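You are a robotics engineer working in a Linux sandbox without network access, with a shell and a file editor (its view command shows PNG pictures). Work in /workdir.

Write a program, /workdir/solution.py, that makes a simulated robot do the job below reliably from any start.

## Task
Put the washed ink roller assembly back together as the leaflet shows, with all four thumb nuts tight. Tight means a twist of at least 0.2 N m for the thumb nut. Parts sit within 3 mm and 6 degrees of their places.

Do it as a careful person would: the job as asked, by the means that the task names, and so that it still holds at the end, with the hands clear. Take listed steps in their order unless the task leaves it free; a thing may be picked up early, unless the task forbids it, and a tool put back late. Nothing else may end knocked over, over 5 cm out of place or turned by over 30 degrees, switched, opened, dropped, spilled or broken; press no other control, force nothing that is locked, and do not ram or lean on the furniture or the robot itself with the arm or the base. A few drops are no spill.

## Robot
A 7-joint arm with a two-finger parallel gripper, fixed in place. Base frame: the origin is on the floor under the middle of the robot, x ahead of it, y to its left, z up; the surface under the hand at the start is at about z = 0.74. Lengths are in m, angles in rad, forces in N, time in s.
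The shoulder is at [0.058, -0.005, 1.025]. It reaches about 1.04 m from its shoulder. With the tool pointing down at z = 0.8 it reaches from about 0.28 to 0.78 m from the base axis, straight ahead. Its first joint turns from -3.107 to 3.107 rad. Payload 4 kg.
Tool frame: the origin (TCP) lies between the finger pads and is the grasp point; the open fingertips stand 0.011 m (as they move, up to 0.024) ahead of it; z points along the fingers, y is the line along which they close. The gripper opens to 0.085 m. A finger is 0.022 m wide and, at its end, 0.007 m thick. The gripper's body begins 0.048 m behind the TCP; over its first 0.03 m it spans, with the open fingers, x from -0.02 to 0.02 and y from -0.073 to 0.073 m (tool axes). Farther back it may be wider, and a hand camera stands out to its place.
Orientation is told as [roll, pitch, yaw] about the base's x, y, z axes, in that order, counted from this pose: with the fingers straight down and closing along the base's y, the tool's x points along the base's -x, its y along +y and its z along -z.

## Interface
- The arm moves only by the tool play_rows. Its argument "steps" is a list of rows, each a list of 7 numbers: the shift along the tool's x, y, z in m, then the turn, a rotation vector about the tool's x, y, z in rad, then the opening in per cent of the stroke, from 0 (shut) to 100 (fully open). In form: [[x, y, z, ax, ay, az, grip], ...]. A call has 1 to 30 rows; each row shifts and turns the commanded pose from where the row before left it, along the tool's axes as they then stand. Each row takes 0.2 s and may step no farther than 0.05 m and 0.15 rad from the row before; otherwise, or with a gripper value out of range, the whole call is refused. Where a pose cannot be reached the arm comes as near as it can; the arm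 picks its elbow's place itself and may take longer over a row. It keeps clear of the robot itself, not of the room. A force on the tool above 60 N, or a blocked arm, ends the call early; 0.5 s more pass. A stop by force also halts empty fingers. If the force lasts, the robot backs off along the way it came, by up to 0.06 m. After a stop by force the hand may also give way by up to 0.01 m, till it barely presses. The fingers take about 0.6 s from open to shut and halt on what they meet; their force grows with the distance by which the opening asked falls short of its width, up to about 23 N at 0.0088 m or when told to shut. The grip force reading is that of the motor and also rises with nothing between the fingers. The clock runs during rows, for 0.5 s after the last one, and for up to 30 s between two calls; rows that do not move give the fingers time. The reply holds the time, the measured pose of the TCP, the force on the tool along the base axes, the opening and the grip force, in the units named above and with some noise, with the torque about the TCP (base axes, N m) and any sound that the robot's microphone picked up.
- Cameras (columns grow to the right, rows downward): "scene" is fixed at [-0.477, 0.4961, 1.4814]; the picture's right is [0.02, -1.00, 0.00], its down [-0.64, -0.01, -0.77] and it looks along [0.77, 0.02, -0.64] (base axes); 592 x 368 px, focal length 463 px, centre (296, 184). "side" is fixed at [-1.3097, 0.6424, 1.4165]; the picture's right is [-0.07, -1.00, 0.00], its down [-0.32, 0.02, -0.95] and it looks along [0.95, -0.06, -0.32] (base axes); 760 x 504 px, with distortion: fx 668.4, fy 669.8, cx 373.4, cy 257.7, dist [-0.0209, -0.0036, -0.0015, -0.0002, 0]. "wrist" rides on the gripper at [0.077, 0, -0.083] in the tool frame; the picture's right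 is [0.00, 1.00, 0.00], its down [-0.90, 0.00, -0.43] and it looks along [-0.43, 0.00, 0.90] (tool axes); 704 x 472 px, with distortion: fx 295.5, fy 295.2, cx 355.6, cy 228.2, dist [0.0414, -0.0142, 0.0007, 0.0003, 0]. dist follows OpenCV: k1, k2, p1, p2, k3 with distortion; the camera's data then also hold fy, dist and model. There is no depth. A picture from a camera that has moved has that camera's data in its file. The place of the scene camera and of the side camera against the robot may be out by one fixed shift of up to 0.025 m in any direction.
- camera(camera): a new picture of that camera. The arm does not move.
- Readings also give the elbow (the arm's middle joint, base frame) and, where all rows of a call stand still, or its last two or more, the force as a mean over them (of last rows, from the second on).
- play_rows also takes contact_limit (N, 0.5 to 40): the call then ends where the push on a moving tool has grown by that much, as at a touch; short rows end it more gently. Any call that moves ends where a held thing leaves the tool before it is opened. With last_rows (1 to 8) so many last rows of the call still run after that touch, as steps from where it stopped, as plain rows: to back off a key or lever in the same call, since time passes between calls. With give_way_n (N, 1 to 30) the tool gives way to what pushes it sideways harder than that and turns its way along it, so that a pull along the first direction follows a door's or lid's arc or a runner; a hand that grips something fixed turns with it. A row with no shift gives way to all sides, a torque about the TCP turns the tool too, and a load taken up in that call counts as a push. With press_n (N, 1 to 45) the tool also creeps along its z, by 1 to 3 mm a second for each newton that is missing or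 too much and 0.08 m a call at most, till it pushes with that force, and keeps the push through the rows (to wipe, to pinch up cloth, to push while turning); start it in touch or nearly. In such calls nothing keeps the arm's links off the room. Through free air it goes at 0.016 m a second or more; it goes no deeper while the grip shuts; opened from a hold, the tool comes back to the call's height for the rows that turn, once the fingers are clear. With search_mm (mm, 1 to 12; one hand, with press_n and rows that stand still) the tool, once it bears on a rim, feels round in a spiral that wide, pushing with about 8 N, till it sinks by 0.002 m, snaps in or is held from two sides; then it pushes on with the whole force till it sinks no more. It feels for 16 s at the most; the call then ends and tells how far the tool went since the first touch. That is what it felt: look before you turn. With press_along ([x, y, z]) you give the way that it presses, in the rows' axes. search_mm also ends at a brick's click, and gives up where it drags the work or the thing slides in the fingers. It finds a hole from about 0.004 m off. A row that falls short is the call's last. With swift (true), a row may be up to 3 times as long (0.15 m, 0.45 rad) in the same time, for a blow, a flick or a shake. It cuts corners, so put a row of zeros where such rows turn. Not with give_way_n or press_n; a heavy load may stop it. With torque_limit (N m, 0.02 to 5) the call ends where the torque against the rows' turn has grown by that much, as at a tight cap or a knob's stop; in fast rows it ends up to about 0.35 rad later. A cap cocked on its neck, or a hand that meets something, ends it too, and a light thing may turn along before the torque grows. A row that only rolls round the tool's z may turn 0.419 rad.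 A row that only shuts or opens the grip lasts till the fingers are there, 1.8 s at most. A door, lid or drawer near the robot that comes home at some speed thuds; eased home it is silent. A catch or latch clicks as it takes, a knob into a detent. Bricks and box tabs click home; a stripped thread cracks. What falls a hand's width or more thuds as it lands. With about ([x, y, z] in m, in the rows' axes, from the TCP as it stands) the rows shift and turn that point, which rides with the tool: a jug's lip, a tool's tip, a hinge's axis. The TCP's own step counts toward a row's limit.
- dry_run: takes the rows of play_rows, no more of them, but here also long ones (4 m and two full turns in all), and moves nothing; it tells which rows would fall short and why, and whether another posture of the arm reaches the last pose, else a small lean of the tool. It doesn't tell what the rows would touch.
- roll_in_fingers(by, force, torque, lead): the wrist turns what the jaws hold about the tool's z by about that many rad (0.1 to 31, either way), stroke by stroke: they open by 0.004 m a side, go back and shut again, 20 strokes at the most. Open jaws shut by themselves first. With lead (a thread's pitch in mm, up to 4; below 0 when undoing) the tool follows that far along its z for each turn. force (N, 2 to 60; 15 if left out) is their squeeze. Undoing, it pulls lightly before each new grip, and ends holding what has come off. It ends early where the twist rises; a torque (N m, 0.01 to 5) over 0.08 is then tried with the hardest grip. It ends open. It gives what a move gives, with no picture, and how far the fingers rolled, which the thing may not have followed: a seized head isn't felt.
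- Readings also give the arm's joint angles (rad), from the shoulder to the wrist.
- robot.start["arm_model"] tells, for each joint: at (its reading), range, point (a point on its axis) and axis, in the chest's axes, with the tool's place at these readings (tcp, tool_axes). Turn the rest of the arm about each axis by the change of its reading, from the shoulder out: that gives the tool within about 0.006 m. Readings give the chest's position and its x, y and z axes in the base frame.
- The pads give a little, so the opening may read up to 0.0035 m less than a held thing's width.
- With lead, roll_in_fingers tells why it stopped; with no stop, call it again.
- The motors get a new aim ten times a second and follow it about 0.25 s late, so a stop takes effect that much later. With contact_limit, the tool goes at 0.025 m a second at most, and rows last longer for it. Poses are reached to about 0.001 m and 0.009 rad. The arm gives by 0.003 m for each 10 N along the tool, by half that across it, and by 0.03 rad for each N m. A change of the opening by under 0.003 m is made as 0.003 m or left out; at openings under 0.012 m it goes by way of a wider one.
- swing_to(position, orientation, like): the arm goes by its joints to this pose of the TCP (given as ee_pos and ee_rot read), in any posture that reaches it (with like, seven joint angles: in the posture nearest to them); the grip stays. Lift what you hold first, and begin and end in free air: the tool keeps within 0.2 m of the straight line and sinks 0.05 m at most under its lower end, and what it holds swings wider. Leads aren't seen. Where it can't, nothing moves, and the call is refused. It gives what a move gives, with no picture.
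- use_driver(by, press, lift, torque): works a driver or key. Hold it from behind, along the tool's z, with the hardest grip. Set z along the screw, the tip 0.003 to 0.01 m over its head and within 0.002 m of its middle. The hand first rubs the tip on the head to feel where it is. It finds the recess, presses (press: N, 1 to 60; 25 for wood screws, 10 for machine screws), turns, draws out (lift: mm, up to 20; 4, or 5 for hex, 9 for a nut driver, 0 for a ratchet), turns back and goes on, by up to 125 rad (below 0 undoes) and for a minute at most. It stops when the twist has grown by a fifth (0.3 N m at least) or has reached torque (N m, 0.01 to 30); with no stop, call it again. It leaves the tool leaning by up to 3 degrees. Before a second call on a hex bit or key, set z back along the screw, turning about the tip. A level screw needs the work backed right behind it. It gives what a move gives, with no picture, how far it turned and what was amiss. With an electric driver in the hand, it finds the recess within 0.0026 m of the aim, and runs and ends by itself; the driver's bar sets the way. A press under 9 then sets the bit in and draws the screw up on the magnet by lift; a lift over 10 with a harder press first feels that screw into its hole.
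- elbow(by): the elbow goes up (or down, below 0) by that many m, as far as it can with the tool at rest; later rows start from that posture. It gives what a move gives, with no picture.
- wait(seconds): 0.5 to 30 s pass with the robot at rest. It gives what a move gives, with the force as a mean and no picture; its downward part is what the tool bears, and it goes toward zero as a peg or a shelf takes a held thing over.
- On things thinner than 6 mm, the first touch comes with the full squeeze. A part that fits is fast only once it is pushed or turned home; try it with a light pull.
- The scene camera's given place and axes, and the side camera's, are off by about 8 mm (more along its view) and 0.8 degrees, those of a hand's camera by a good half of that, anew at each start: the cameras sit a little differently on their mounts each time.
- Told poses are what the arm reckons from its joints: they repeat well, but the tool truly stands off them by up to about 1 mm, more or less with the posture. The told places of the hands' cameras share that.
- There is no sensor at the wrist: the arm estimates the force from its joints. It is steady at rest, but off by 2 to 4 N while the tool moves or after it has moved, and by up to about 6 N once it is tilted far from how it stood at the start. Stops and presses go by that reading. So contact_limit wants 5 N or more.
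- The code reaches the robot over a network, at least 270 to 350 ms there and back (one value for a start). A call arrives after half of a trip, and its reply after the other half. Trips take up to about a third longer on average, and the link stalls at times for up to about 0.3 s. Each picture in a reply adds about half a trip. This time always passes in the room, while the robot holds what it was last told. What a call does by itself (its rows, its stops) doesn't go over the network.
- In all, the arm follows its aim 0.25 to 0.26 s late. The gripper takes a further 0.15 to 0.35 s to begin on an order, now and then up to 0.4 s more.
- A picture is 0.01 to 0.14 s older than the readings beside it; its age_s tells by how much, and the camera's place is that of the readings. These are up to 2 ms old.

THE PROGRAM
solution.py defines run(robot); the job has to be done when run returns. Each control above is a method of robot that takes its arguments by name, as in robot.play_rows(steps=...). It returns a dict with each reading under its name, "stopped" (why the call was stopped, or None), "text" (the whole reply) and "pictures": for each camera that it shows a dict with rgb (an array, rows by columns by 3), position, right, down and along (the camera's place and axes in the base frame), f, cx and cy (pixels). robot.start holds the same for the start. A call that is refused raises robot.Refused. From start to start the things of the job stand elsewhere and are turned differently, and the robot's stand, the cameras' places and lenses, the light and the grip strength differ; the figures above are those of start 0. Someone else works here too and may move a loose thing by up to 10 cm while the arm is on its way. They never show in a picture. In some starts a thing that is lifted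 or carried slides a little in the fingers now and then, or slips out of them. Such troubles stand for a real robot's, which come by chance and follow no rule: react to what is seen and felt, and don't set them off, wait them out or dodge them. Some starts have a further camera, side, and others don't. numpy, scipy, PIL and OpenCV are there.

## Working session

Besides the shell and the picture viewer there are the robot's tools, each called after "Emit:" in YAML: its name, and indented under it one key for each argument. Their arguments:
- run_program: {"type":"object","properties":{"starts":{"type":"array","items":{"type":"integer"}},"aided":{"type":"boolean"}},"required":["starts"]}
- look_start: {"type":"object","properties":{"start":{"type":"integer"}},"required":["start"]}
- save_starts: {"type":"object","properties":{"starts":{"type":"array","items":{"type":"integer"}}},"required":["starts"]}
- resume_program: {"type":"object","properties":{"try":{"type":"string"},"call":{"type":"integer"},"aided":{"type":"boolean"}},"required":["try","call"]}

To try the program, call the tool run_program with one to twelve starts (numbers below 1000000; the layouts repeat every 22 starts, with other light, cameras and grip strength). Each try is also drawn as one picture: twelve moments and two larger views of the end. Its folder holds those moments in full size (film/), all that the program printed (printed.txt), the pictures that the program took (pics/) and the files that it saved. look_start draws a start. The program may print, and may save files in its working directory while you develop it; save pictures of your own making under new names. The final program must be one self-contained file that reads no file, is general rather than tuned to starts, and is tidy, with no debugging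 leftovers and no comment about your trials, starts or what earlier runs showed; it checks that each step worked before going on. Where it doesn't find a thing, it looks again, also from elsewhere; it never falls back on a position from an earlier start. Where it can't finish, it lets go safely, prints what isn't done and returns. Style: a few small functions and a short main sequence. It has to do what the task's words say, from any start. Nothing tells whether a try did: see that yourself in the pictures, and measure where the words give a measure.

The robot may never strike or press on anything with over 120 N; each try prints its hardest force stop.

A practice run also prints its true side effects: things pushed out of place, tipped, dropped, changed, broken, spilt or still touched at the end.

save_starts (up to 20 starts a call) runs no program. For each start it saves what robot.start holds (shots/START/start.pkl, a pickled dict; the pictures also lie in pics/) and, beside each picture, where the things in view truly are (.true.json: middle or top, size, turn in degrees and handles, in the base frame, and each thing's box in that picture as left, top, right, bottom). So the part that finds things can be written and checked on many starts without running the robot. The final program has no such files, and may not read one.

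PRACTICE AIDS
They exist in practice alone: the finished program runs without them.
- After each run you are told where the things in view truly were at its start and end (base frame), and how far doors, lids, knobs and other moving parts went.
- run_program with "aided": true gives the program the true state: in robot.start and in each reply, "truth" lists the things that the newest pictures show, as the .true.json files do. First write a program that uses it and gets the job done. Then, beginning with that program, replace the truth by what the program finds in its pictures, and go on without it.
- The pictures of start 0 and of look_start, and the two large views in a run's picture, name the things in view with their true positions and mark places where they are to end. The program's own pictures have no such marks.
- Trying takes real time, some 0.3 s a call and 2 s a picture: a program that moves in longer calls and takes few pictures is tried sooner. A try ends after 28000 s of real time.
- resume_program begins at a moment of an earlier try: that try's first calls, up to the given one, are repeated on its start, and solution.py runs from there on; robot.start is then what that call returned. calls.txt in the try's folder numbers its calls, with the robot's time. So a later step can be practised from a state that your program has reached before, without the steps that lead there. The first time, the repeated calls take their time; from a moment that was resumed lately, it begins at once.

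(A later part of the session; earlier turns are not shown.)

```bash
cd /workdir && cat src/d_motion.py src/e_bench.py
```

```text
# ---------------------------------------------------------------- moving

def polar(tool):
    """A tool pose as radius, azimuth, height, two parts of its lean, and the wrist's roll."""
    x, y, _ = tool[:3, 3] - SHOULDER
    azimuth = np.arctan2(y, x)
    turn = spin(2, -azimuth)[:3, :3] @ tool[:3, :3] @ FINGERS_DOWN
    lean = unit(np.cross(UP, turn[:, 2])) * angle_between(UP, turn[:, 2])
    level = pose(turn=-lean)[:3, :3] @ turn
    return np.array([np.hypot(x, y), azimuth, tool[2, 3], *lean[:2], np.arctan2(-level[1, 0], -level[0, 0])])


def from_polar(radius, azimuth, height, lean_x, lean_y, roll):
    return (pose(SHOULDER * (1, 1, 0), (0, 0, azimuth)) @ pose((radius, 0, height), (lean_x, lean_y, 0))
            @ spin(2, roll - np.pi) @ pose(turn=FINGERS_DOWN))


def lean_of(tool):
    return angle_between(tool[:3, 2], -UP)


def wrist_of(tool):
    return tool[:3, 3] - WRIST_TO_TCP * tool[:3, 2] - SHOULDER


def reachable(tool):
    """Whether the arm reaches a pose with its elbow up and its wrist joints off their stops."""
    wrist = wrist_of(tool)
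    span, radius = np.linalg.norm(wrist), np.hypot(*wrist[:2])
    if span > LONGEST_REACH or radius < 0.24:
        return False
    slope = np.arctan2(wrist[2], radius) - np.arccos((FOREARM ** 2 + span ** 2 - UPPER_ARM ** 2) / (2 * FOREARM * span))
    forearm = np.r_[unit(wrist[:2]) * np.cos(slope), np.sin(slope)]
    return 0.3 < angle_between(forearm, tool[:3, 2]) < 2.0 and abs(polar(tool)[5]) < 2.75 - lean_of(tool)


def gap(shape, place, things):
    """The least distance from a shape to any of the things, up to 3 cm."""
    points, least = apply(place, shape.points), 0.03
    for thing in things:
        bulk = thing.kind.bulk
        near = points[np.linalg.norm(points - thing.pose[:3, 3], axis=1) < bulk.size + 0.03]
        if len(near):
            least = min(least, bulk.distance(apply(inv(thing.pose), near)).min(),
                        shape.distance(apply(inv(place) @ thing.pose, bulk.points)).min())
    return least


def line(start, goal, step):
    """Poses on the straight way to a goal, at most a step apart."""
    shift, turn = goal[:3, 3] - start[:3, 3], rotvec(inv(start) @ goal)
    count = int(max(np.linalg.norm(shift) / step, np.linalg.norm(turn) / 0.1)) + 1
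    return [pose(shift * share) @ start @ pose(turn=turn * share) for share in np.arange(1, count + 1) / count]


def arc(start, goal):
    """Poses on the way round the shoulder between two polar poses, drawn in where it is too far."""
    change = goal - start
    length = np.linalg.norm(change[:3] * (1, max(start[0], goal[0]), 1))
    turn = np.linalg.norm(change[3:5]) + abs(change[1] + change[5]) + 0.3 * abs(change[1])
    count = int(max(length / 0.035, turn / 0.125)) + 1
    poses = []
    for share in np.arange(1, count + 1) / count:
        point = start + change * share
        while np.linalg.norm(wrist_of(from_polar(*point))) > LONGEST_REACH + 3 * MM:
            point[0] -= 2 * MM
        poses.append(from_polar(*point))
    return poses


def routes(start, goal, lowest):
    """Ways up, across and down between two polar poses, the lowest and most direct first."""
    for height, radius in product(lowest + np.arange(0, 0.22, 0.03), (1.0, 0.58, 0.45)):
        ends = [np.r_[end[:2], max(end[2], height), end[3:]] for end in (start, goal)]
        inner = [np.r_[min(end[0], radius), end[1:]] for end in ends]
        corners = [start, ends[0], *inner, ends[1], goal]
        legs = [arc(a, b) for a, b in zip(corners, corners[1:]) if not np.allclose(a, b)]
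        yield [tool for leg in legs for tool in leg + leg[-1:]][:-1] or [from_polar(*goal)]


class Arm:
    """The robot's calls, with poses given in the base frame."""

    def __init__(self, robot):
        self.robot, self.reading = robot, robot.start
        self.aim = STROKE       # the opening that the next rows ask for

    @property
    def tool(self):
        turn = Rotation.from_euler('xyz', self.reading['ee_rot']).as_matrix()
        return pose(self.reading['ee_pos'], turn @ FINGERS_DOWN)

    @property
    def opening(self):
        return self.reading['opening']

    @property
    def stance(self):
        """The tool's polar pose, with the roll counted as the last joint counts it."""
        stance = polar(self.tool)
        stance[5] += 2 * np.pi * round((self.reading['joint angles'][6] - stance[5]) / (2 * np.pi))
        return stance

    def call(self, name, **arguments):
        """Make a call that moves, and tell why it stopped if it did."""
        try:
            self.reading = getattr(self.robot, name)(**arguments)
        except self.robot.Refused as refusal:
            raise Trouble(f'{name} was refused: {refusal}') from None
        return self.reading['stopped']

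    def play(self, poses, **options):
        """Go through the poses, and tell why the arm stopped short if it did."""
        steps = [inv(a) @ b for a, b in zip([self.tool] + poses, poses)]
        grip = min(100 * self.aim / STROKE, 100)
        rows = [[float(value) for value in (*step[:3, 3], *rotvec(step), grip)] for step in steps]
        for first in range(0, len(rows), 30):
            stopped = self.call('play_rows', steps=rows[first:first + 30], **options)
            if stopped:
                return stopped
        return None

    def feel(self, *goals, gentle=8 * MM):
        """Go by straight ways until something is touched, slowly at the end; tell how far too high it ended."""
        last = ([self.tool] + list(goals))[-2]
        slow = pose(unit(last[:3, 3] - goals[-1][:3, 3]) * min(gentle, apart(last, goals[-1]))) @ goals[-1]
        corners = [self.tool, *goals[:-1], slow]
        poses = [tool for a, b in zip(corners, corners[1:]) for tool in line(a, b, 0.03)]
        self.play(poses + line(slow, goals[-1], 2 * MM), contact_limit=7)
        return self.tool[2, 3] - goals[-1][2, 3]

    def go(self, goal, step=0.015):
        return self.play(line(self.tool, goal, step))

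    def jaws(self, opening):
        self.aim = opening
        self.play([self.tool])

    def straighten(self):
        """Take up the posture with the elbow up and the wrist's roll near its middle."""
        azimuth = self.stance[1]
        tool = from_polar(0.45, azimuth, 1.1, 0, 0, 1.57)
        angles = Rotation.from_matrix(tool[:3, :3] @ FINGERS_DOWN).as_euler('xyz')
        self.call('swing_to', position=tool[:3, 3].tolist(), orientation=angles.tolist(),
                  like=[float(azimuth), 0.3, 0, 1.4, 0, 1.4, 1.57])


# ---------------------------------------------------------------- knowing where things are

def best(pairs):
    return max(pairs, key=lambda pair: pair[0], default=(0.0, None))


def refit(kind, place, views, others, reaches=(6, 4, 3, 2, 1.5)):
    """The match and pose of a thing near this pose, as it stays at rest on what it lies on."""
    upright = np.abs(place[2, :3]) > 0.7
    place = fit(kind.shape, place, views, np.r_[~upright * 3 * MM, upright * 0.1], others, reaches)
    return match(kind, place, views, others), place


def refit_held(kind, hold, view, slide):
    """The match and pose in the tool frame of a held thing, which may slide that far between the pads."""
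    across = np.abs(hold[1, :3]) > 0.7
    slack = np.r_[np.where(across, MM, slide), np.where(across, 30 * slide, 0.005)]
    place = fit(kind.shape, view.tool @ hold, [view], slack, (), (6, 4, 3, 2, 1.5))
    return match(kind, place, [view]), inv(view.tool) @ place


class Bench:
    """What is known of the things on the table, and the looks and moves that go by it."""

    def __init__(self, robot):
        self.arm = Arm(robot)
        self.things = []
        self.level = TABLE_Z
        self.mount = Mount(robot.start['pictures']['wrist'], self.arm.tool)
        self.table = None       # the sides of the part of the table that is known
        self.held = None        # the thing in the fingers
        self.hold = None        # its pose in the tool frame
        self.looks = None       # that pose as a picture gives it, to tell a slide by
        self.lost = None        # a thing that has just gone from its place
        scene = robot.start['pictures']['scene']
        along = np.array(scene['along'])
        spot = scene['position'] + along * (TABLE_Z - scene['position'][2]) / along[2] - SHOULDER
        self.azimuth = np.arctan2(spot[1], spot[0])     # where the scene camera looks

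    @property
    def frame(self):
        return next(thing for thing in self.things if thing.kind is FRAME)

    @property
    def middle(self):
        return from_polar(0.56, self.azimuth, self.level, 0, 0, 0)[:3, 3]

    def loose(self, kind):
        return [thing for thing in self.things if thing.kind is kind and thing.seat is None]

    def besides(self, *left_out):
        return [thing for thing in self.things if thing not in left_out]

    def room(self, tool, opening, *left_out, hold=None):
        """The least distance from the hand, and from what it holds, to the things and the table."""
        things, hand = self.besides(self.held, *left_out), hand_shape(round(opening / MM), True)
        least = min(gap(hand, tool, things), apply(tool, hand.points)[:, 2].min() - self.level + 4 * MM)
        return least if hold is None else min(least, gap(self.held.kind.bulk, tool @ hold, things))

    def clear_height(self, tool):
        """The TCP's height at which the hand, turned like this, and what it holds pass over the frame."""
        points = hand_shape(round(self.arm.aim / MM)).points
        if self.held is not None:
            points = np.r_[points, apply(self.hold, self.held.kind.bulk.points)]
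        return self.level + CLEAR - (points @ tool[2, :3]).min()

    def move(self, goal):
        """Take the tool to a pose on a way that is clear of everything."""
        arm = self.arm
        opening = max(arm.opening, arm.aim)
        margin = min(0.012, 0.7 * min(self.room(tool, opening, hold=self.hold) for tool in (arm.tool, goal)) - 0.5 * MM)
        for poses in routes(arm.stance, polar(goal), self.clear_height(goal)):
            if all(self.room(tool, opening, hold=self.hold) > margin for tool in poses):
                stopped = arm.play(poses)
                self.check_hold()
                if apart(arm.tool, goal) > 0.015:
                    raise Trouble(f'the arm stopped on its way: {stopped}')
                return
        raise Trouble('no clear way for the hand')

    def check_hold(self):
        """Keep the held thing's pose up to date, and notice when it has left the fingers."""
        if self.held is None:
            return
        self.held.pose = self.arm.tool @ self.hold
        gone = 'left the' in (self.arm.reading['stopped'] or '')
        if gone or self.arm.opening < width_of(self.held.kind, self.hold) - 5 * MM:
            lost, self.held, self.hold = self.held, None, None
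            self.lose(lost, 'slipped out of the fingers')

    def lose(self, thing, how):
        self.things.remove(thing)
        self.lost = thing
        raise Trouble(f'the {thing.kind.name} {how}')

    def view(self):
        picture = self.arm.robot.camera(camera='wrist')['pictures']['wrist']
        opening = self.arm.opening if self.held is None else width_of(self.held.kind, self.hold) + 3 * MM
        return View(picture, self.mount, opening)

    def look_at(self, point, distance, rolls):
        """Views of a point with the wrist rolled each of these ways, as far as there is room."""
        azimuth = np.arctan2(point[1], point[0] - SHOULDER[0])
        for roll in rolls:
            tools = (from_polar(0, azimuth, 0, 0, -lean * DEG, roll) for lean in (0, 10, 20, 30, 40))
            tools = (pose(point - apply(tool, CAMERA_PLACE + distance * CAMERA_AXIS)) @ tool for tool in tools)
            tool = next((tool for tool in tools if reachable(tool) and self.room(tool, STROKE) > 0.02), None)
            if tool is not None:
                self.move(tool)
                yield self.view()

    def scan(self, radius=0.56, roll=1.57):
        """Views along an arc over the table."""
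        views = []
        self.arm.aim = STROKE
        for offset in (-52, -32, -12, 8, 28, 48)[::1 if self.arm.stance[1] < self.azimuth else -1]:
            self.move(from_polar(radius, self.azimuth + offset * DEG, 1.04, 0, 0, roll))
            views.append(self.view())
        return views

    def find(self, kind, views, middle, half):
        """Search a square of the table for the things of a kind that are missing."""
        missing = kind.count - sum(thing.kind is kind for thing in self.things)
        if missing <= 0:
            return
        guesses = sweep(kind, kind.lies[0], views, np.r_[middle[:2], self.level], half, self.things, missing + 10)
        reaches = (10, 6, 4, 3, 2) if kind.cell > 3 else (3, 2, 1.5)
        found = [refit(kind, guess, views, self.things, reaches) for guess in guesses]
        for score, place in sorted(found, key=lambda pair: -pair[0]):
            clear = gap(kind.bulk, place, [t for t in self.things if t.kind is not RACK]) > -3 * MM
            if missing and score > SURE and clear:
                self.things.append(Thing(kind, place))
                missing -= 1

    def see(self, thing, view):
        """Measure a loose thing anew where it is thought to lie."""
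        score, place = best(refit(thing.kind, thing.pose, [view], self.besides(thing), reaches)
                            for reaches in ((4, 3, 2, 1.5), (10, 6, 4, 3, 2, 1.5)))
        if score < SURE:
            self.lose(thing, 'is not where it was')
        thing.pose = place

    def see_held(self, view):
        """Measure whether the held thing has slid or turned between the pads since it was last seen."""
        kind, before = self.held.kind, self.looks
        still, looks = refit_held(kind, before, view, 0)
        slides = product((0, -4 * MM, 4 * MM), (0, -4 * MM, 4 * MM, 8 * MM), (0, -0.15, 0.15))
        score, slid = best(refit_held(kind, pose((x, 0, z), (0, turn, 0)) @ before, view, 3 * MM)
                           for x, z, turn in slides)
        self.looks = slid if score > still + 0.12 else looks
        self.hold = self.looks @ inv(before) @ self.hold
        self.held.pose = view.tool @ self.hold

    def with_frame_at(self, place):
        """The things other than the frame, as they would be with the frame at this pose."""
        return [thing if thing.seat is None else Thing(thing.kind, place @ thing.seat)
                for thing in self.besides(self.frame)]

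    def place_frame(self, place):
        self.frame.pose = place
        for thing in self.things:
            if thing.seat is not None:
                thing.pose = place @ thing.seat

    def see_frame(self, view):
        """Measure the frame anew; if it has gone from its place, find it and tell so."""
        last = self.frame.pose
        score, place = refit(FRAME, last, [view], self.with_frame_at(last))
        if score > SURE:
            self.place_frame(place)
            return False
        views = list(self.look_at(last[:3, 3], 0.34, (1.5, 0, -1.5)))
        guesses = sweep(FRAME, pose(), views, last[:3, 3], 0.14, [], 4)
        guesses = [guess @ spin(2, np.pi * (guess[:3, 0] @ last[:3, 0] < 0)) for guess in guesses]
        score, place = best(refit(FRAME, guess, views, self.with_frame_at(guess), (10, 6, 4, 3, 2))
                            for guess in guesses)
        if score < SURE:
            raise Trouble('the frame was not found again')
        self.place_frame(place)
        return True

    def calibrate(self, views):
        """Find how the camera sits on the hand from views of the frame."""
        slack = [5 * MM, 5 * MM, 0, 0, 0, 0.05]
        self.frame.pose = fit(FRAME.shape, self.frame.pose, views, slack, self.besides(self.frame),
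                              (12, 8, 5, 3, 2, 1.5), mount_slack=[4 * MM] * 3 + [0.012] * 3)

    def touch_plate(self):
        """Measure the table's height by touching the frame's plate."""
        tip = tip_ahead(0.02) + PLATE_TOP * MM
        tools = [from_polar(*polar(self.frame.pose)[:2], self.level + tip, 0, 0, roll) for roll in (1.6, 0.8, 0, -0.8)]
        tool = max(tools, key=lambda tool: round(self.room(raised(tool, 0.02), 0.02), 2))
        self.arm.aim = 0.02
        self.move(raised(tool, 0.04))
        if self.arm.feel(raised(tool, -0.012), gentle=0.02) < 2 * MM:
            raise Trouble('the frame could not be felt')
        self.level = self.frame.pose[2, 3] = self.arm.tool[2, 3] - tip
        self.arm.go(raised(tool, 0.04))
        self.arm.aim = STROKE


def survey(bench):
    """Find all the things, the table's height and how the camera sits."""
    bench.arm.straighten()
    views = bench.scan()
    bench.things = [Thing(FRAME, sweep(FRAME, pose(), views, bench.middle, 0.35, [], 1)[0])]
    bench.calibrate(views)
    if match(FRAME, bench.frame.pose, views) < SURE:
        raise Trouble('the frame was not found')
    bench.find(LEAFLET, views, bench.frame.pose[:3, 3], 0.3)
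    bench.touch_plate()
    for view in bench.look_at(bench.frame.pose[:3, 3] + 0.03 * UP, 0.27, (2.3, 1.2, 0, -1.2, -2.3)):
        views.append(view)
        bench.calibrate(views)
    bench.things = [bench.frame]
    for kind in KINDS:
        bench.find(kind, views, bench.middle, 0.6)
    corners = np.vstack([apply(thing.pose, thing.kind.shape.points)[:, :2] for thing in bench.things])
    bench.table = ConvexHull(corners).equations


def look_for(bench, kind):
    """Look for a thing that has gone from its place, and if none of the kind is at hand, look everywhere."""
    if bench.lost is not None:
        lost, bench.lost, bench.arm.aim = bench.lost, None, STROKE
        spot = np.r_[lost.pose[:2, 3], bench.level]
        bench.find(lost.kind, list(bench.look_at(spot, 0.3, (1.5, -1.5))), spot, 0.2)
    for radius, roll in ((0.62, -1.57), (0.5, 0.0)):
        if not bench.loose(kind):
            bench.find(kind, bench.scan(radius, roll), bench.middle, 0.6)
    if not bench.loose(kind):
        raise Trouble(f'no {kind.name} was found')
```

```bash
cd /workdir && cat src/f_plan.py src/g_job.py
```

```text
# ---------------------------------------------------------------- choosing grips and places

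def twins(kind):
    """Turns, other than end for end, that leave a thing as it was."""
    if kind is NUT:
        return [spin(2, angle * DEG) for angle in range(0, 180, 30)]
    return [spin(0, angle * DEG) for angle in ((0, -12, 12, -24, 24) if kind in (RUBBER, COPPER) else (0,))]


def holds(thing):
    """Ways to hold a thing that is taken from where it lies, as its pose in the tool frame."""
    points = apply(thing.pose, thing.kind.bulk.points)
    middle = apply(thing.pose, (thing.kind.bulk.points.min(0) + thing.kind.bulk.points.max(0)) / 2)
    lowest = max(points[:, 2].max() - thing.kind.depth * MM, points[:, 2].min() + 2 * MM)
    axes = [axis for axis in thing.pose[:3, :3].T if abs(axis[2]) < 0.3 and np.ptp(points @ axis) < 0.07]
    for axis, side, pitch in product(axes[-1:] if thing.kind is NUT else axes, SIDES, PITCHES):
        ahead = unit(np.cross(axis * side, -UP))
        turn = pose(turn=np.c_[ahead, axis * side, np.cross(ahead, axis * side)]) @ spin(1, pitch * DEG)
        edge = -PAD if pitch > 0 else PAD
        corner = np.r_[middle[:2], lowest] + ahead * edge * max(0, 1 - abs(pitch) / 45)
        yield inv(pose(corner) @ turn @ pose((-edge, 0, -tip_ahead(np.ptp(points @ axis))))) @ thing.pose


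class Grip(NamedTuple):
    tool: np.ndarray
    hold: np.ndarray
    opening: float


def grips(bench, thing):
    """The grips that can take a thing: the upright and roomy ones first, then those that turn it a little."""
    kind, options, tight = thing.kind, [], []
    for hold, twin, skew in product(holds(thing), twins(kind), (0,) if len(twins(kind)) > 1 else (0, -0.25, 0.25)):
        place = pose(thing.pose[:3, 3], spin(2, skew)[:3, :3] @ thing.pose[:3, :3]) @ twin
        grip = Grip(place @ inv(hold), hold, width_of(kind, hold) + PLAY + 0.026 * abs(skew))
        options.append((lean_of(grip.tool) + 2 * abs(skew) + 0.01 * abs(polar(grip.tool)[5]), skew, grip))
    for _, skew, grip in sorted(options, key=lambda option: option[0]):
        if not all(map(reachable, (grip.tool, backed(grip.tool, HOVER), raised(grip.tool, 0.03)))):
            continue
        if skew and gap(kind.bulk, grip.tool @ grip.hold, bench.besides(thing)) < 2 * MM:
            continue
        room = min(bench.room(backed(grip.tool, back), grip.opening, thing) for back in (0, 0.02, 0.04, HOVER))
        if room > 5 * MM:
            yield grip
        elif room > 1.5 * MM:
            tight.append((room, grip))
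    yield from (grip for _, grip in sorted(tight, key=lambda option: -option[0]))


def seating(bench, thing, seat, hold):
    """The thing's pose in the frame at which it is best let go from this hold, or None."""
    kind, found = thing.kind, []
    if abs(hold[1, kind.across]) < 0.9 or angle_between(hold[:3, 2], -UP) > kind.pitch * DEG:
        return None
    for end, twin in product((0, np.pi), twins(kind)):
        for height in np.arange(kind.drop + 1) * MM:
            place = raised(seat, height) @ spin(2, end) @ twin
            tool = bench.frame.pose @ place @ inv(hold)
            if not (reachable(tool) and reachable(raised(tool, kind.entry * MM + 0.015 - height))):
                break
            if bench.room(tool, width_of(kind, hold) + PLAY, thing) > MM:
                found.append((lean_of(tool) + 20 * height + 0.01 * abs(polar(tool)[5]), place))
                break
    return min(found, key=lambda entry: entry[0])[1] if found else None


def free_places(bench, thing, hold, keep_free=()):
    """Poses in which the thing can be set down upright within easy reach, the best first."""
    kind, others = thing.kind, bench.besides(thing) + list(keep_free)
    spots = [from_polar(radius, bench.azimuth + offset * DEG, bench.level, 0, 0, 0)[:3, 3]
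             for radius, offset in product(np.arange(0.42, 0.69, 0.03), range(-66, 54, 3))]
    reach = np.linalg.norm(kind.bulk.points[:, :2], axis=1).max()
    spots = np.array([spot for spot in spots if (bench.table @ np.r_[spot[:2], 1]).max() < 0.01 - 0.7 * reach])
    free = np.min([other.kind.bulk.distance(apply(inv(other.pose), spots + 5 * MM * UP)) for other in others], axis=0)
    merit = np.minimum(free - reach, 0.05) - 0.03 * np.linalg.norm(spots - thing.pose[:3, 3], axis=1)
    for spot in spots[np.argsort(-merit)[:12]]:
        places = [pose(spot, (0, 0, yaw * DEG)) @ rest_of(kind) for yaw in range(0, 360, 30)]
        for place in sorted(places, key=lambda place: abs(polar(place @ inv(hold))[5])):
            tool = place @ inv(hold)
            if (reachable(tool) and reachable(backed(tool, HOVER)) and gap(kind.bulk, place, others) > 0.012
                    and bench.room(tool, width_of(kind, hold) + PLAY, thing) > 3 * MM):
                yield place


def rest_of(kind):
    return raised(pose(), -kind.bulk.points[:, 2].min())


def studs_beyond_reach(place):
    """By how much the farthest stud of a frame at this pose is too far for an upright hand."""
    over = [place @ seat_at(WALL_X * i, STUD_Y * j, STUD_TOP + 45) @ pose(turn=FINGERS_DOWN) for i, j in CORNERS]
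    return max(np.linalg.norm(wrist_of(tool)) for tool in over) - LONGEST_REACH


def nearer_frame(bench):
    """A pose for the frame, as close to its own as can be, from which all its studs are within easy reach."""
    fixed, first, found = bench.loose(LEAFLET) + bench.loose(RACK), bench.frame.pose, []
    for shift, heading, turn in product(np.arange(0, 100, 6) * MM, range(0, 360, 15), range(-20, 21, 4)):
        place = pose(shift * np.array([np.cos(heading * DEG), np.sin(heading * DEG), 0])) @ first @ spin(2, turn * DEG)
        found.append((20 * max(studs_beyond_reach(place) + 6 * MM, 0) + shift + 0.06 * abs(turn * DEG), place))
    for _, place in sorted(found, key=lambda entry: entry[0]):
        if all(gap(FRAME.bulk, step, fixed) > 4 * MM for step in line(first, place, 0.01)):
            return place
    raise Trouble('there is no room to draw the frame nearer')


def frame_grip(bench):
    """A grip to slide the frame by: on the top roller that lies in it, else across its long ribs."""
    rollers = [thing for thing in bench.things if thing.kind in (RUBBER, COPPER) and thing.seat is not None]
    for roller in sorted(rollers, key=lambda roller: -roller.pose[2, 3]):
        for grip in grips(bench, roller):
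            return Grip(grip.tool, inv(grip.tool) @ bench.frame.pose, grip.opening)
    span = 2 * RIB_Y * MM
    tools = [raised(bench.frame.pose, (PLATE_TOP + 0.5) * MM + tip_ahead(span)) @ spin(2, end) @ pose(turn=FINGERS_DOWN)
             for end in (0, np.pi)]
    tool = min(tools, key=lambda tool: abs(polar(tool)[5]))
    return Grip(tool, inv(tool) @ bench.frame.pose, span + PLAY)


# ---------------------------------------------------------------- the job

def pick(bench, thing, grip):
    """Look at a thing from close by, grip it and lift it."""
    arm, kind, before = bench.arm, thing.kind, thing.pose
    arm.aim = grip.opening
    bench.move(backed(grip.tool, HOVER))
    bench.see(thing, bench.view())
    if apart(before, thing.pose) > 6 * MM:
        raise Trouble(f'the {kind.name} has moved')
    tool = thing.pose @ inv(before) @ grip.tool
    if arm.feel(backed(tool, HOVER - 0.015), tool) < 2 * MM:
        arm.jaws(0)
        if abs(arm.opening - width_of(kind, grip.hold) + MM) < 3.5 * MM:
            bench.held, bench.hold = thing, grip.hold.copy()
            bench.hold[[0, 2], 3] = (inv(arm.tool) @ thing.pose)[[0, 2], 3]
            _, bench.looks = refit_held(kind, bench.hold, bench.view(), 3 * MM)
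            bench.hold[1, 3] = bench.looks[1, 3]
            arm.go(raised(arm.tool, 0.03), 0.01)
            return bench.check_hold()
        arm.jaws(grip.opening)
    arm.go(backed(tool, HOVER))
    bench.lose(thing, 'could not be gripped')


def let_go(bench):
    bench.arm.jaws(width_of(bench.held.kind, bench.hold) + PLAY)
    bench.held = bench.hold = None


def set_down(bench, keep_free=()):
    """Stand the held thing on a free spot of the table."""
    arm, thing = bench.arm, bench.held
    place = next(free_places(bench, thing, bench.hold, keep_free), None)
    if place is None:
        raise Trouble(f'there is no free place for the {thing.kind.name}')
    bench.move(raised(place, 0.03) @ inv(bench.hold))
    bench.see_held(bench.view())
    tool = place @ inv(bench.hold)
    arm.feel(raised(tool, 0.015), raised(tool, -MM))
    bench.check_hold()
    let_go(bench)
    thing.pose = place
    arm.go(backed(tool, HOVER))
    bench.see(thing, bench.view())


def fetch(bench, things, keep_free=()):
    """Move one of these things to a place where it is easy to take."""
    for thing in things:
        for grip in grips(bench, thing):
            if next(free_places(bench, thing, grip.hold, keep_free), None) is not None:
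                pick(bench, thing, grip)
                return set_down(bench, keep_free)
    raise Trouble(f'no {things[0].kind.name} can be reached')


def take(bench, kind, seat):
    """Get a thing of this kind into the fingers, held so that it can go into the seat."""
    for _ in range(3):
        look_for(bench, kind)
        things = sorted(bench.loose(kind), key=lambda thing: apart(thing.pose, bench.frame.pose))
        for thing in things:
            for grip in grips(bench, thing):
                if seating(bench, thing, seat, grip.hold) is not None:
                    return pick(bench, thing, grip)
        fetch(bench, things)
    raise Trouble(f'no {kind.name} can be held as its seat needs')


def aim_at(bench, seat):
    """Where in the frame the held thing is to be let go, and the tool's pose for that."""
    place = seating(bench, bench.held, seat, bench.hold)
    if place is None:
        raise Trouble(f'the {bench.held.kind.name} cannot reach its seat as it is held')
    return place, bench.frame.pose @ place @ inv(bench.hold)


def insert(bench, seat):
    """Carry the held thing over its seat, measure it and the frame, and feel it home."""
    arm, thing, kind = bench.arm, bench.held, bench.held.kind
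    for _ in range(3):
        place, tool = aim_at(bench, seat)
        bench.move(raised(tool, bench.clear_height(tool) - tool[2, 3]))
        view = bench.view()
        bench.see_held(view)
        moved = bench.see_frame(view)
        if not moved and np.abs(polar(aim_at(bench, seat)[1]) - polar(tool)).max() < 0.3:
            break
    place, tool = aim_at(bench, seat)
    over = raised(tool, seat[2, 3] - place[2, 3] + (kind.entry + 6) * MM)
    short = arm.feel(raised(tool, arm.tool[2, 3] - tool[2, 3]), over, tool, gentle=apart(over, tool) - 3 * MM)
    bench.check_hold()
    if short > 2 * MM:
        arm.play([arm.tool] * 3, press_n=10, search_mm=3, press_along=(-UP @ arm.tool[:3, :3]).tolist())
        bench.check_hold()
    if arm.tool[2, 3] - tool[2, 3] > max(2.5, kind.entry / 6) * MM:
        arm.go(raised(over, 0.01), 0.01)
        bench.check_hold()
        raise Trouble(f'the {kind.name} did not go in')
    let_go(bench)
    thing.seat = pose(seat[:3, 3], place[:3, :3])
    bench.place_frame(bench.frame.pose)
    return thing


def tighten(bench, nut):
    """Run a nut down its stud until it takes the torque."""
    arm = bench.arm
    over = raised(nut.pose, 4 * MM + tip_ahead(0.026))
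    arm.go(from_polar(*polar(over)[:3], 0, 0, arm.stance[5]), 0.01)
    for _ in range(6):
        stopped = arm.call('roll_in_fingers', by=31, force=15, torque=TORQUE, lead=1.0)
        if stopped:
            break
    arm.jaws(0.026 + PLAY)
    if 'torque asked' not in (stopped or ''):
        raise Trouble(f'the nut did not come tight: {stopped}')
    nut.seat = raised(nut.seat, -NUT_TRAVEL * MM)
    bench.place_frame(bench.frame.pose)


def check(bench, thing):
    """Make sure by a picture that a thing sits in its seat."""
    bench.arm.go(raised(bench.arm.tool, 0.05))
    bench.see_frame(bench.view())


def draw_frame_near(bench):
    """Slide the frame toward the robot, with whatever lies in its way moved aside first."""
    arm, goal = bench.arm, nearer_frame(bench)
    way = [Thing(FRAME, place) for place in line(bench.frame.pose, goal, 0.015)]
    for thing in list(bench.things):
        if thing.kind.depth and thing.seat is None and gap(thing.kind.bulk, thing.pose, way) < 4 * MM:
            fetch(bench, [thing], way)
    grip = frame_grip(bench)
    arm.aim = grip.opening
    bench.move(raised(grip.tool, bench.clear_height(grip.tool) - grip.tool[2, 3]))
    if bench.see_frame(bench.view()):
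        return
    tool = bench.frame.pose @ inv(grip.hold)
    if arm.feel(raised(tool, 0.03), tool) < 2 * MM:
        arm.jaws(0)
        arm.go(goal @ inv(grip.hold), 3 * MM)
        arm.jaws(grip.opening)
        bench.place_frame(arm.tool @ grip.hold)
    arm.go(raised(arm.tool, bench.clear_height(arm.tool) - arm.tool[2, 3]))
    bench.see_frame(bench.view())


def fit_part(bench, kind, seat):
    """Do one step of the leaflet; a thing that would not go in is set down and taken anew."""
    for _ in range(8):
        try:
            if bench.held is not None:
                set_down(bench)
            if studs_beyond_reach(bench.frame.pose) > 0:
                draw_frame_near(bench)
            take(bench, kind, seat)
            thing = insert(bench, seat)
            if kind is NUT:
                tighten(bench, thing)
            return check(bench, thing)
        except Trouble as trouble:
            print(f'{trouble}; trying again')
    raise Trouble(f'the {kind.name} could not be fitted')


def leave(bench):
    if bench.held is not None:
        set_down(bench)
    bench.move(from_polar(0.45, bench.arm.stance[1], 1.05, 0, 0, 1.57))


def run(robot):
    bench, steps = Bench(robot), list(STEPS)
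    try:
        survey(bench)
        while steps:
            fit_part(bench, *steps[0])
            steps.pop(0)
    except Trouble as trouble:
        print(f'Stopped, as {trouble}. Not fitted: {", ".join(kind.name for kind, _ in steps)}.')
    leave(bench)
```

```bash
cd /workdir && cat dev/z_debug.py dev/x_nut.py devlib.py mkres.py t5.py
```

```text
# ================================================================ development hooks
import pickle as _pickle, time as _time, os as _os, traceback as _tb, resource as _res
_LOG = open('trace.txt', 'w', buffering=1)
_REC = []
_KNOWN = {'clock', 'ee_pos', 'ee_rot', 'wrist_force', 'moment', 'opening', 'gripper_force', 'joint angles', 'elbow',
          'chest position', 'chest axes', "joints allow a turn about the tool's z of"}
_STATE = {'clock': 0.0}
def dbg(*a):
    print('   #', *a, file=_LOG)
def _p(T): return '(%.4f %.4f %.4f y%.1f)' % (*T[:3, 3], np.degrees(np.arctan2(T[1, 0], T[0, 0])))
def _d(A, B):
    D = inv(A) @ B
    return 'd(%.1f %.1f %.1f)mm (%.1f %.1f %.1f)deg' % (*D[:3, 3] * 1000, *np.degrees(rotvec(D)))
class _Proxy:
    def __init__(s, robot):
        s._r = robot; s.start = robot.start; s.Refused = robot.Refused; s.n = 0
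    def __getattr__(s, name):
        f = getattr(s._r, name)
        def call(**kw):
            s.n += 1
            opts = {k: v for k, v in kw.items() if k not in ('steps', 'position', 'orientation', 'like')}
            try: r = f(**kw)
            except s.Refused as e:
                print(s.n, name, 'REFUSED', e, file=_LOG); _REC.append((name, kw, str(e))); raise
            slim = dict(r); slim['pictures'] = {c: {k: v for k, v in p.items() if k != 'rgb'} for c, p in r.get('pictures', {}).items()}
            _REC.append((name, kw, slim))
            if 'truth' in r: _STATE['truth'] = r['truth']
            if 'ee_pos' in r:
                _STATE['clock'] = r['clock']
                extra = [l for l in r['text'].split('\n') if l.split(':')[0] not in _KNOWN and l.strip() and not l.startswith('stopped')]
                print(s.n, name, len(kw.get('steps', [])), opts or '', 't%.0f' % r['clock'], np.round(r['ee_pos'], 4), 'F', r['wrist_force'], 'Mz', r['moment'][2], 'op %.1f' % (r['opening'] * 1000),
                      'q3,7 %.2f %.2f' % (r['joint angles'][2], r['joint angles'][6]), 'elb %.2f' % r['elbow'][2], r['stopped'] or '', extra or '', file=_LOG)
            else: print(s.n, name, opts, file=_LOG)
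            return r
        return call
_find = Bench.find
def _find2(s, kind, *a, **k):
    n = len(s.things); t = _time.process_time(); out = _find(s, kind, *a, **k)
    if _time.process_time() - t > 0.05:
        dbg('find', kind.name, [(_p(x.pose), round(match(x.kind, x.pose, a[0], s.besides(x)), 2)) for x in s.things[n:]], 'cpu %.1f' % (_time.process_time() - t))
    return out
Bench.find = _find2
_cal = Bench.calibrate
def _cal2(s, views, *a):
    _cal(s, views, *a); dbg('cal', _p(s.frame.pose), _d(s.mount.told, s.mount.true), 'match %.2f' % match(FRAME, s.frame.pose, views[-1:]))
Bench.calibrate = _cal2
_init = Bench.__init__
def _init2(s, *a):
    _init(s, *a); _STATE['bench'] = s
Bench.__init__ = _init2
def _wrap(owner, name, after):
    f = owner[name] if isinstance(owner, dict) else getattr(owner, name)
    def g(*a, **k):
        return after(f, *a, **k)
    if isinstance(owner, dict): owner[name] = g
    else: setattr(owner, name, g)
def _see(f, s, thing, view):
    before = thing.pose
    try: f(s, thing, view)
    finally: dbg('see', thing.kind.name, _p(thing.pose), _d(before, thing.pose), 'match %.2f' % match(thing.kind, thing.pose, [view], s.besides(thing)))
_wrap(Bench, 'see', _see)
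def _truth_of(s, thing):
    """true centre minus believed centre in the tool frame, and tilt"""
    tr = _STATE.get('truth')
    if not tr: return ''
    pts = thing.kind.bulk.points; c = apply(thing.pose, (pts.min(0) + pts.max(0)) / 2)
    same = [x for x in tr if x['name'] == thing.kind.name]
    if not same: return 'truth none'
    x = min(same, key=lambda x: np.linalg.norm(np.array(x['centre']) - c)); d = np.array(x['centre']) - c
    return 'TRUE base%s tool%s tilt %s' % (np.round(d * 1000, 1), np.round(d @ s.arm.tool[:3, :3] * 1000, 1), x['tilt'])
def _see_held(f, s, view):
    before, lb = s.hold, s.looks; still = refit_held(s.held.kind, lb, view, 0)[0]; f(s, view); h = s.hold
    dbg('held', s.held.kind.name, 'shift (%.1f %.1f %.1f)' % tuple((h[:3, 3] - before[:3, 3]) * 1000), 'turn %.1f' % np.degrees(rotvec(h @ inv(before))[1]), 'match %.2f' % match(s.held.kind, view.tool @ s.looks, [view]), 'still %.2f' % still, _truth_of(s, s.held))
    _EV.append(('held', len(_REC), s.held.kind.name, before, h, lb, s.looks))
_wrap(Bench, 'see_held', _see_held)
def _refit_held(f, kind, hold, view, slide):
    out = f(kind, hold, view, slide); s = _STATE['bench']
    if hold is s.hold:
        s.held.pose = view.tool @ hold
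        dbg('gripped', kind.name, 'looks (%.1f %.1f %.1f)' % tuple((out[1][:3, 3] - hold[:3, 3]) * 1000), 'turn %.1f' % np.degrees(rotvec(out[1] @ inv(hold))[1]), 'match %.2f' % out[0], _truth_of(s, s.held))
        _EV.append(('gripped', len(_REC), kind.name, hold.copy(), out[1]))
    return out
_wrap(globals(), 'refit_held', _refit_held)
def _see_frame(f, s, view):
    before = s.frame.pose
    try: return f(s, view)
    finally: dbg('frame', _p(s.frame.pose), _d(before, s.frame.pose), 'match %.2f' % match(FRAME, s.frame.pose, [view], s.besides(s.frame)), _truth_of(s, s.frame))
_wrap(Bench, 'see_frame', _see_frame)
def _check(f, s, thing):
    try: return f(s, thing)
    finally:
        dbg('checked', thing.kind.name, _truth_of(s, thing))
        _EV.append(('checked', len(_REC), s.things.index(thing) if thing in s.things else -1, [(t.kind.name, t.pose, t.seat) for t in s.things]))
_wrap(globals(), 'check', _check)
_EV = []
def _step(name):
    def g(f, bench, *a, **k):
        dbg('==', name, *[x.kind.name + _p(x.pose) if isinstance(x, Thing) else x.name if isinstance(x, Kind) else 'lean %.0f' % np.degrees(lean_of(x.tool)) if isinstance(x, Grip) else '' for x in a])
        _EV.append(('step', len(_REC), name, [(t.kind.name, t.pose, t.seat) for t in bench.things], bench.hold))
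        try: return f(bench, *a, **k)
        except Trouble as t:
            dbg('!! Trouble in', name, t); raise
    _wrap(globals(), name, g)
for _n in ('fit_part', 'pick', 'set_down', 'insert', 'tighten', 'draw_frame_near'): _step(_n)
def _feel(f, s, *goals, **k):
    out = f(s, *goals, **k); dbg('feel short %.1f' % (out * 1000), _d(goals[-1], s.tool)); return out
_wrap(Arm, 'feel', _feel)
_run = run
def run(robot):
    try:
        _run(_Proxy(robot))
    except Exception:
        print(_tb.format_exc()[-900:]); dbg(_tb.format_exc())
    b = _STATE['bench']
    start = dict(robot.start); start['pictures'] = {c: {k: v for k, v in p.items() if k != 'rgb'} for c, p in start['pictures'].items()}
    _pickle.dump(dict(start=start, calls=_REC, events=_EV, mount=inv(b.mount.told) @ b.mount.true, fixed=True, level=b.level, things=[(t.kind.name, t.pose, t.seat) for t in b.things]), open('rec.pkl', 'wb'))
    print('things %d clock %.0f cpu %.0f rss %d' % (len(b.things), _STATE['clock'], _time.process_time(), _res.getrusage(0).ru_maxrss // 1024))
def go(bench):
    arm = bench.arm
    nut = [t for t in bench.things if t.kind is NUT and t.seat is not None][-1]
    LEAN, HALF = 20, 0.7
    az = polar(nut.pose)[1]
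    def tool_at(yaw, sunk):
        turn = spin(2, az + yaw - np.pi) @ pose(turn=FINGERS_DOWN) @ spin(1, LEAN * DEG)
        low = pose(raised(nut.pose, 3 * MM + PAD * np.sin(LEAN * DEG) - sunk)[:3, 3])
        return low @ turn @ pose((0, 0, -tip_ahead(0.026)))
    dbg('lean', np.degrees(polar(tool_at(0, 0))[3:]))
    arm.go(raised(arm.tool, 0.03)); arm.go(raised(tool_at(HALF, 0), 0.03)); arm.go(tool_at(HALF, 0), 0.01)
    turned = 0
    for k in range(36):
        sunk = lambda a: (turned + a) / (2 * np.pi) * MM
        way = [tool_at(HALF - a, sunk(a)) for a in np.linspace(0, 2 * HALF, 12)]
        arm.aim = 0
        stopped = arm.play([arm.tool] + way, torque_limit=0.3)
        a = -rotvec(arm.tool @ inv(way[0]))[2]; turned += a
        m = arm.reading['moment']; f = arm.reading['wrist_force']
        if stopped:
            arm.call('wait', seconds=0.5); dbg('after stop', arm.reading['moment'])
            arm.play([tool_at(HALF - a - b, sunk(0)) for b in (0.03, 0.06, 0.09, 0.12, 0.12)]); dbg('after more', arm.reading['moment'], -rotvec(arm.tool @ inv(way[0]))[2] - a)
            m = arm.reading['moment']
        arm.jaws(0.026 + PLAY)
        print('stroke %d %.2f total %.1f' % (k, a, turned), 'M', m[2], arm.reading['moment'][2], 'F', np.round(np.array(f) - arm.reading['wrist_force'], 1), (stopped or '')[:50])
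        arm.play([tool_at(HALF - b, sunk(0)) for b in np.linspace(a, 0, int(a / 0.13) + 2)])
        if stopped and a < 0.3 and k > 5: break
    arm.go(raised(arm.tool, 0.05)); bench.view()
import os
os.environ.setdefault('OMP_NUM_THREADS','1'); os.environ.setdefault('OPENBLAS_NUM_THREADS','1')
import glob,pickle,time,types,sys,numpy as np,cv2
from montage import montage
import truth
def build():
    return ''.join(open(f).read() for f in sorted(glob.glob('/workdir/src/*.py')))
S=types.ModuleType('S'); sys.modules['S']=S
open('/workdir/tmp/built.py','w').write(build())
exec(compile(build(),'/workdir/tmp/built.py','exec'),S.__dict__)
def toolpose(r): return S.pose(r['ee_pos'],S.Rotation.from_euler('xyz',r['ee_rot']).as_matrix()@S.FINGERS_DOWN)
def oldviews(run,mount=None):
    mount=np.eye(4) if mount is None else mount; out={}
    for n,r in pickle.load(open(f'/workdir/runs/{run}/log.pkl','rb')):
        if 'wrist' in r['pictures']:
            out[n]=S.View(r['pictures']['wrist'],mount,toolpose(r['last']),r['last']['opening']); out[n].rgb=r['pictures']['wrist']['rgb']
    return out
def overlay(v,things,s=1,hand=False,crop=None):
    im=cv2.resize(np.clip(v.image,0,255).astype(np.uint8)[...,::-1],None,fx=s,fy=s,interpolation=cv2.INTER_CUBIC).copy()
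    allp=[]
    for t in things:
        i=S.visible_edges(v,t.kind.shape,t.pose,[o for o in things if o is not t])
        P=v.project(S.apply(t.pose,t.kind.shape.points[i])); allp.append(P)
        for p in (P+.5)*s-.5: cv2.circle(im,(int(p[0]*8),int(p[1]*8)),5,(0,0,255),-1,cv2.LINE_AA,3)
    if hand:
        g=np.mgrid[0:472:4,0:704:4].reshape(2,-1).T[:,::-1]
        d=np.c_[cv2.undistortPoints(g[:,None].astype(float),np.array([[v.focal[0],0,v.centre[0]],[0,v.focal[1],v.centre[1]],[0,0,1]]),v.lens)[:,0],np.ones(len(g))]
        for p in g[~v.sees(S.apply(v.camera,d*0.5))]: cv2.circle(im,(int(p[0]*s),int(p[1]*s)),0,(0,255,0),-1)
    if crop is not None and len(allp[0]):
        lo=np.maximum((allp[0].min(0)-crop)*s,0).astype(int); hi=((allp[0].max(0)+crop)*s).astype(int); im=im[lo[1]:hi[1],lo[0]:hi[0]]
    return im[::-1,::-1].copy()
def yaw(T): return np.degrees(np.arctan2(T[1,0],T[0,0]))
K={k.name:k for k in S.KINDS}
import functools
@functools.lru_cache(None)
def rec(run):
    return pickle.load(open(glob.glob(f'/workdir/runs/{run}*/rec.pkl')[0] if '*' in run else f'/workdir/runs/{run}/rec.pkl','rb'))
def views(run,mount=None,only=None):
    R=rec(run); mount=mount_of(run) if mount is None else mount; out={}; last=R['start']
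    for n,(name,kw,r) in enumerate(R['calls'],1):
        if isinstance(r,str): continue
        if 'ee_pos' in r: last=r
        if name=='camera' and kw['camera']=='wrist' and (only is None or n in only):
            p=dict(r['pictures']['wrist']); p['rgb']=cv2.imread(picfiles(run)[n])[...,::-1]
            out[n]=S.View(p,mount,last['opening']); out[n].rgb=p['rgb']; out[n].truth=r.get('truth')
    return out
def mount_of(run):
    R=rec(run); m=S.Mount(R['start']['pictures']['wrist'],toolpose(R['start'])); m.true=m.told@R['mount']; return m
def mk_things(run,lst):
    sh=np.eye(4) if rec(run).get('fixed') else mount_of(run).shift
    sh=S.pose(sh[:3,3]*(1,1,0))
    return [S.Thing(K[n],sh@p,s) for n,p,s in lst]
def things_of(run): return mk_things(run,rec(run)['things'])
def show(run,ns,out='/workdir/tmp/a.png',cols=3,scale=.75):
    montage([cv2.imread(picfiles(run)[n])[::-1,::-1].copy() for n in ns],out,cols,scale,list(ns))

import functools
@functools.lru_cache(None)
def picfiles(run):
    fs=sorted(glob.glob(f'/workdir/runs/{run}/pics/*_wrist.png'),key=lambda f:int(os.path.basename(f).split('_')[0]))[1:]
    ns=[n for n,(name,kw,r) in enumerate(rec(run)['calls'],1) if name=='camera' and kw['camera']=='wrist']
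    return dict(zip(ns,fs))
"""mkres.py RUN CALL [extra.py]: solution.py that takes up the state of RUN at CALL; extra defines go(bench)"""
import sys,base64,zlib,subprocess
from devlib import *
run,call=sys.argv[1],int(sys.argv[2]); R=rec(run)
ev=[e for e in R['events'] if e[0] in('step','checked') and e[1]<=call][-1]
th=mk_things(run,ev[3]); hold=ev[4] if ev[0]=='step' else None
first=mk_things(run,[e for e in R['events'] if e[0]=='step'][0][3])
table=S.ConvexHull(np.vstack([S.apply(t.pose,t.kind.shape.points)[:,:2] for t in first])).equations
start={k:v for k,v in R['start'].items() if k!='truth'}
def plain(x):
    if isinstance(x,dict): return {k:plain(v) for k,v in x.items()}
    if isinstance(x,(list,tuple)): return [plain(v) for v in x]
    return x.tolist() if hasattr(x,'tolist') else x
st=plain(dict(start=start,things=[(t.kind.name,t.pose,t.seat) for t in th],hold=hold,mount=R['mount'],level=R['level'],table=table))
print('event',ev[:3])
open('tmp/res.py','w').write('''
_S = %r
def _resume(robot):
    class R: start = _S['start']
    b = Bench(R); b.arm = Arm(robot); b.arm.aim = b.arm.opening
    K = {k.name: k for k in KINDS}
    b.things = [Thing(K[n], np.array(p), None if s is None else np.array(s)) for n, p, s in _S['things']]
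    b.level = _S['level']; b.table = np.array(_S['table']); b.mount.true = b.mount.told @ np.array(_S['mount'])
    if _S['hold'] is not None:
        b.hold = np.array(_S['hold']); b.held = min(b.things, key=lambda t: apart(t.pose, b.arm.tool @ b.hold)); b.arm.aim = 0
    go(b)
_run = _resume
'''%st)
subprocess.run(['python','mk.py','tmp/res.py']+sys.argv[3:])
from devlib import *
class R: 
    start=rec('009_start64')['start']
def bench_of(run):
    b=S.Bench.__new__(S.Bench); r=rec(run)
    class R: start=r['start']
    b.__init__(R); b.things=things_of(run); b.level=r['level']; b.mount=r['mount']
    b.table=S.ConvexHull(np.vstack([S.apply(t.pose,t.kind.shape.points)[:,:2] for t in b.things])).equations
    return b
def plan_all(b):
    sb=S.studs_beyond_reach(b.frame.pose); print('beyond %.3f'%sb,end=' ')
    if sb>0:
        t=time.time(); g=S.nearer_frame(b); way=[S.Thing(S.FRAME,p) for p in S.line(b.frame.pose,g,.015)]
        print('drag %.3f %.0f -> %.3f'%(S.apart(g,b.frame.pose),yaw(S.inv(b.frame.pose)@g),S.studs_beyond_reach(g)),[t.kind.name for t in b.things if t.kind.depth and S.gap(t.kind.bulk,t.pose,way)<.004],'t%.1f'%(time.time()-t),end=' ')
        b.place_frame(g)
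    for kind,seat in S.STEPS:
        t0=time.time(); done=False
        for rep in range(3):
            th=sorted(b.loose(kind),key=lambda t:S.apart(t.pose,b.frame.pose))
            if not th: print('MISSING',kind.name,end=' '); break
            G={t:list(S.grips(b,t)) for t in th}
            for t in th:
                for tool,hold,op in G[t]:
                    p=S.seating(b,t,seat,hold)
                    if p is not None:
                        print('%s:%.0f/h%.0f'%(kind.name[:3],np.degrees(S.lean_of(tool)),(p[2,3]-seat[2,3])*1000),end=' '); t.seat=S.raised(seat,-.006*(kind is S.NUT)); b.place_frame(b.frame.pose); done=True; break
                if done: break
            if done: break
            for t in th:
                for tool,hold,op in G[t]:
                    p=next(S.free_places(b,t,hold),None)
                    if p is not None:
                        print('[fetch r%.2f %.0f room%.0f->r%.2f]'%(S.polar(t.pose)[0],np.degrees(S.lean_of(tool)),1000*b.room(tool,op,t),S.polar(p)[0]),end=''); t.pose=p; done=True; break
                if done: break
            if not done: print('FAIL',kind.name,[(t.pose[:2,3].round(3),len(G[t])) for t in th],end=' '); th[0].seat=seat; b.place_frame(b.frame.pose); break
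            done=False
    print()
if __name__=='__main__':
    for run in sys.argv[1:]:
        t=time.time(); print(run,end=' '); plan_all(bench_of(run)); print('   t %.1f'%(time.time()-t))
```

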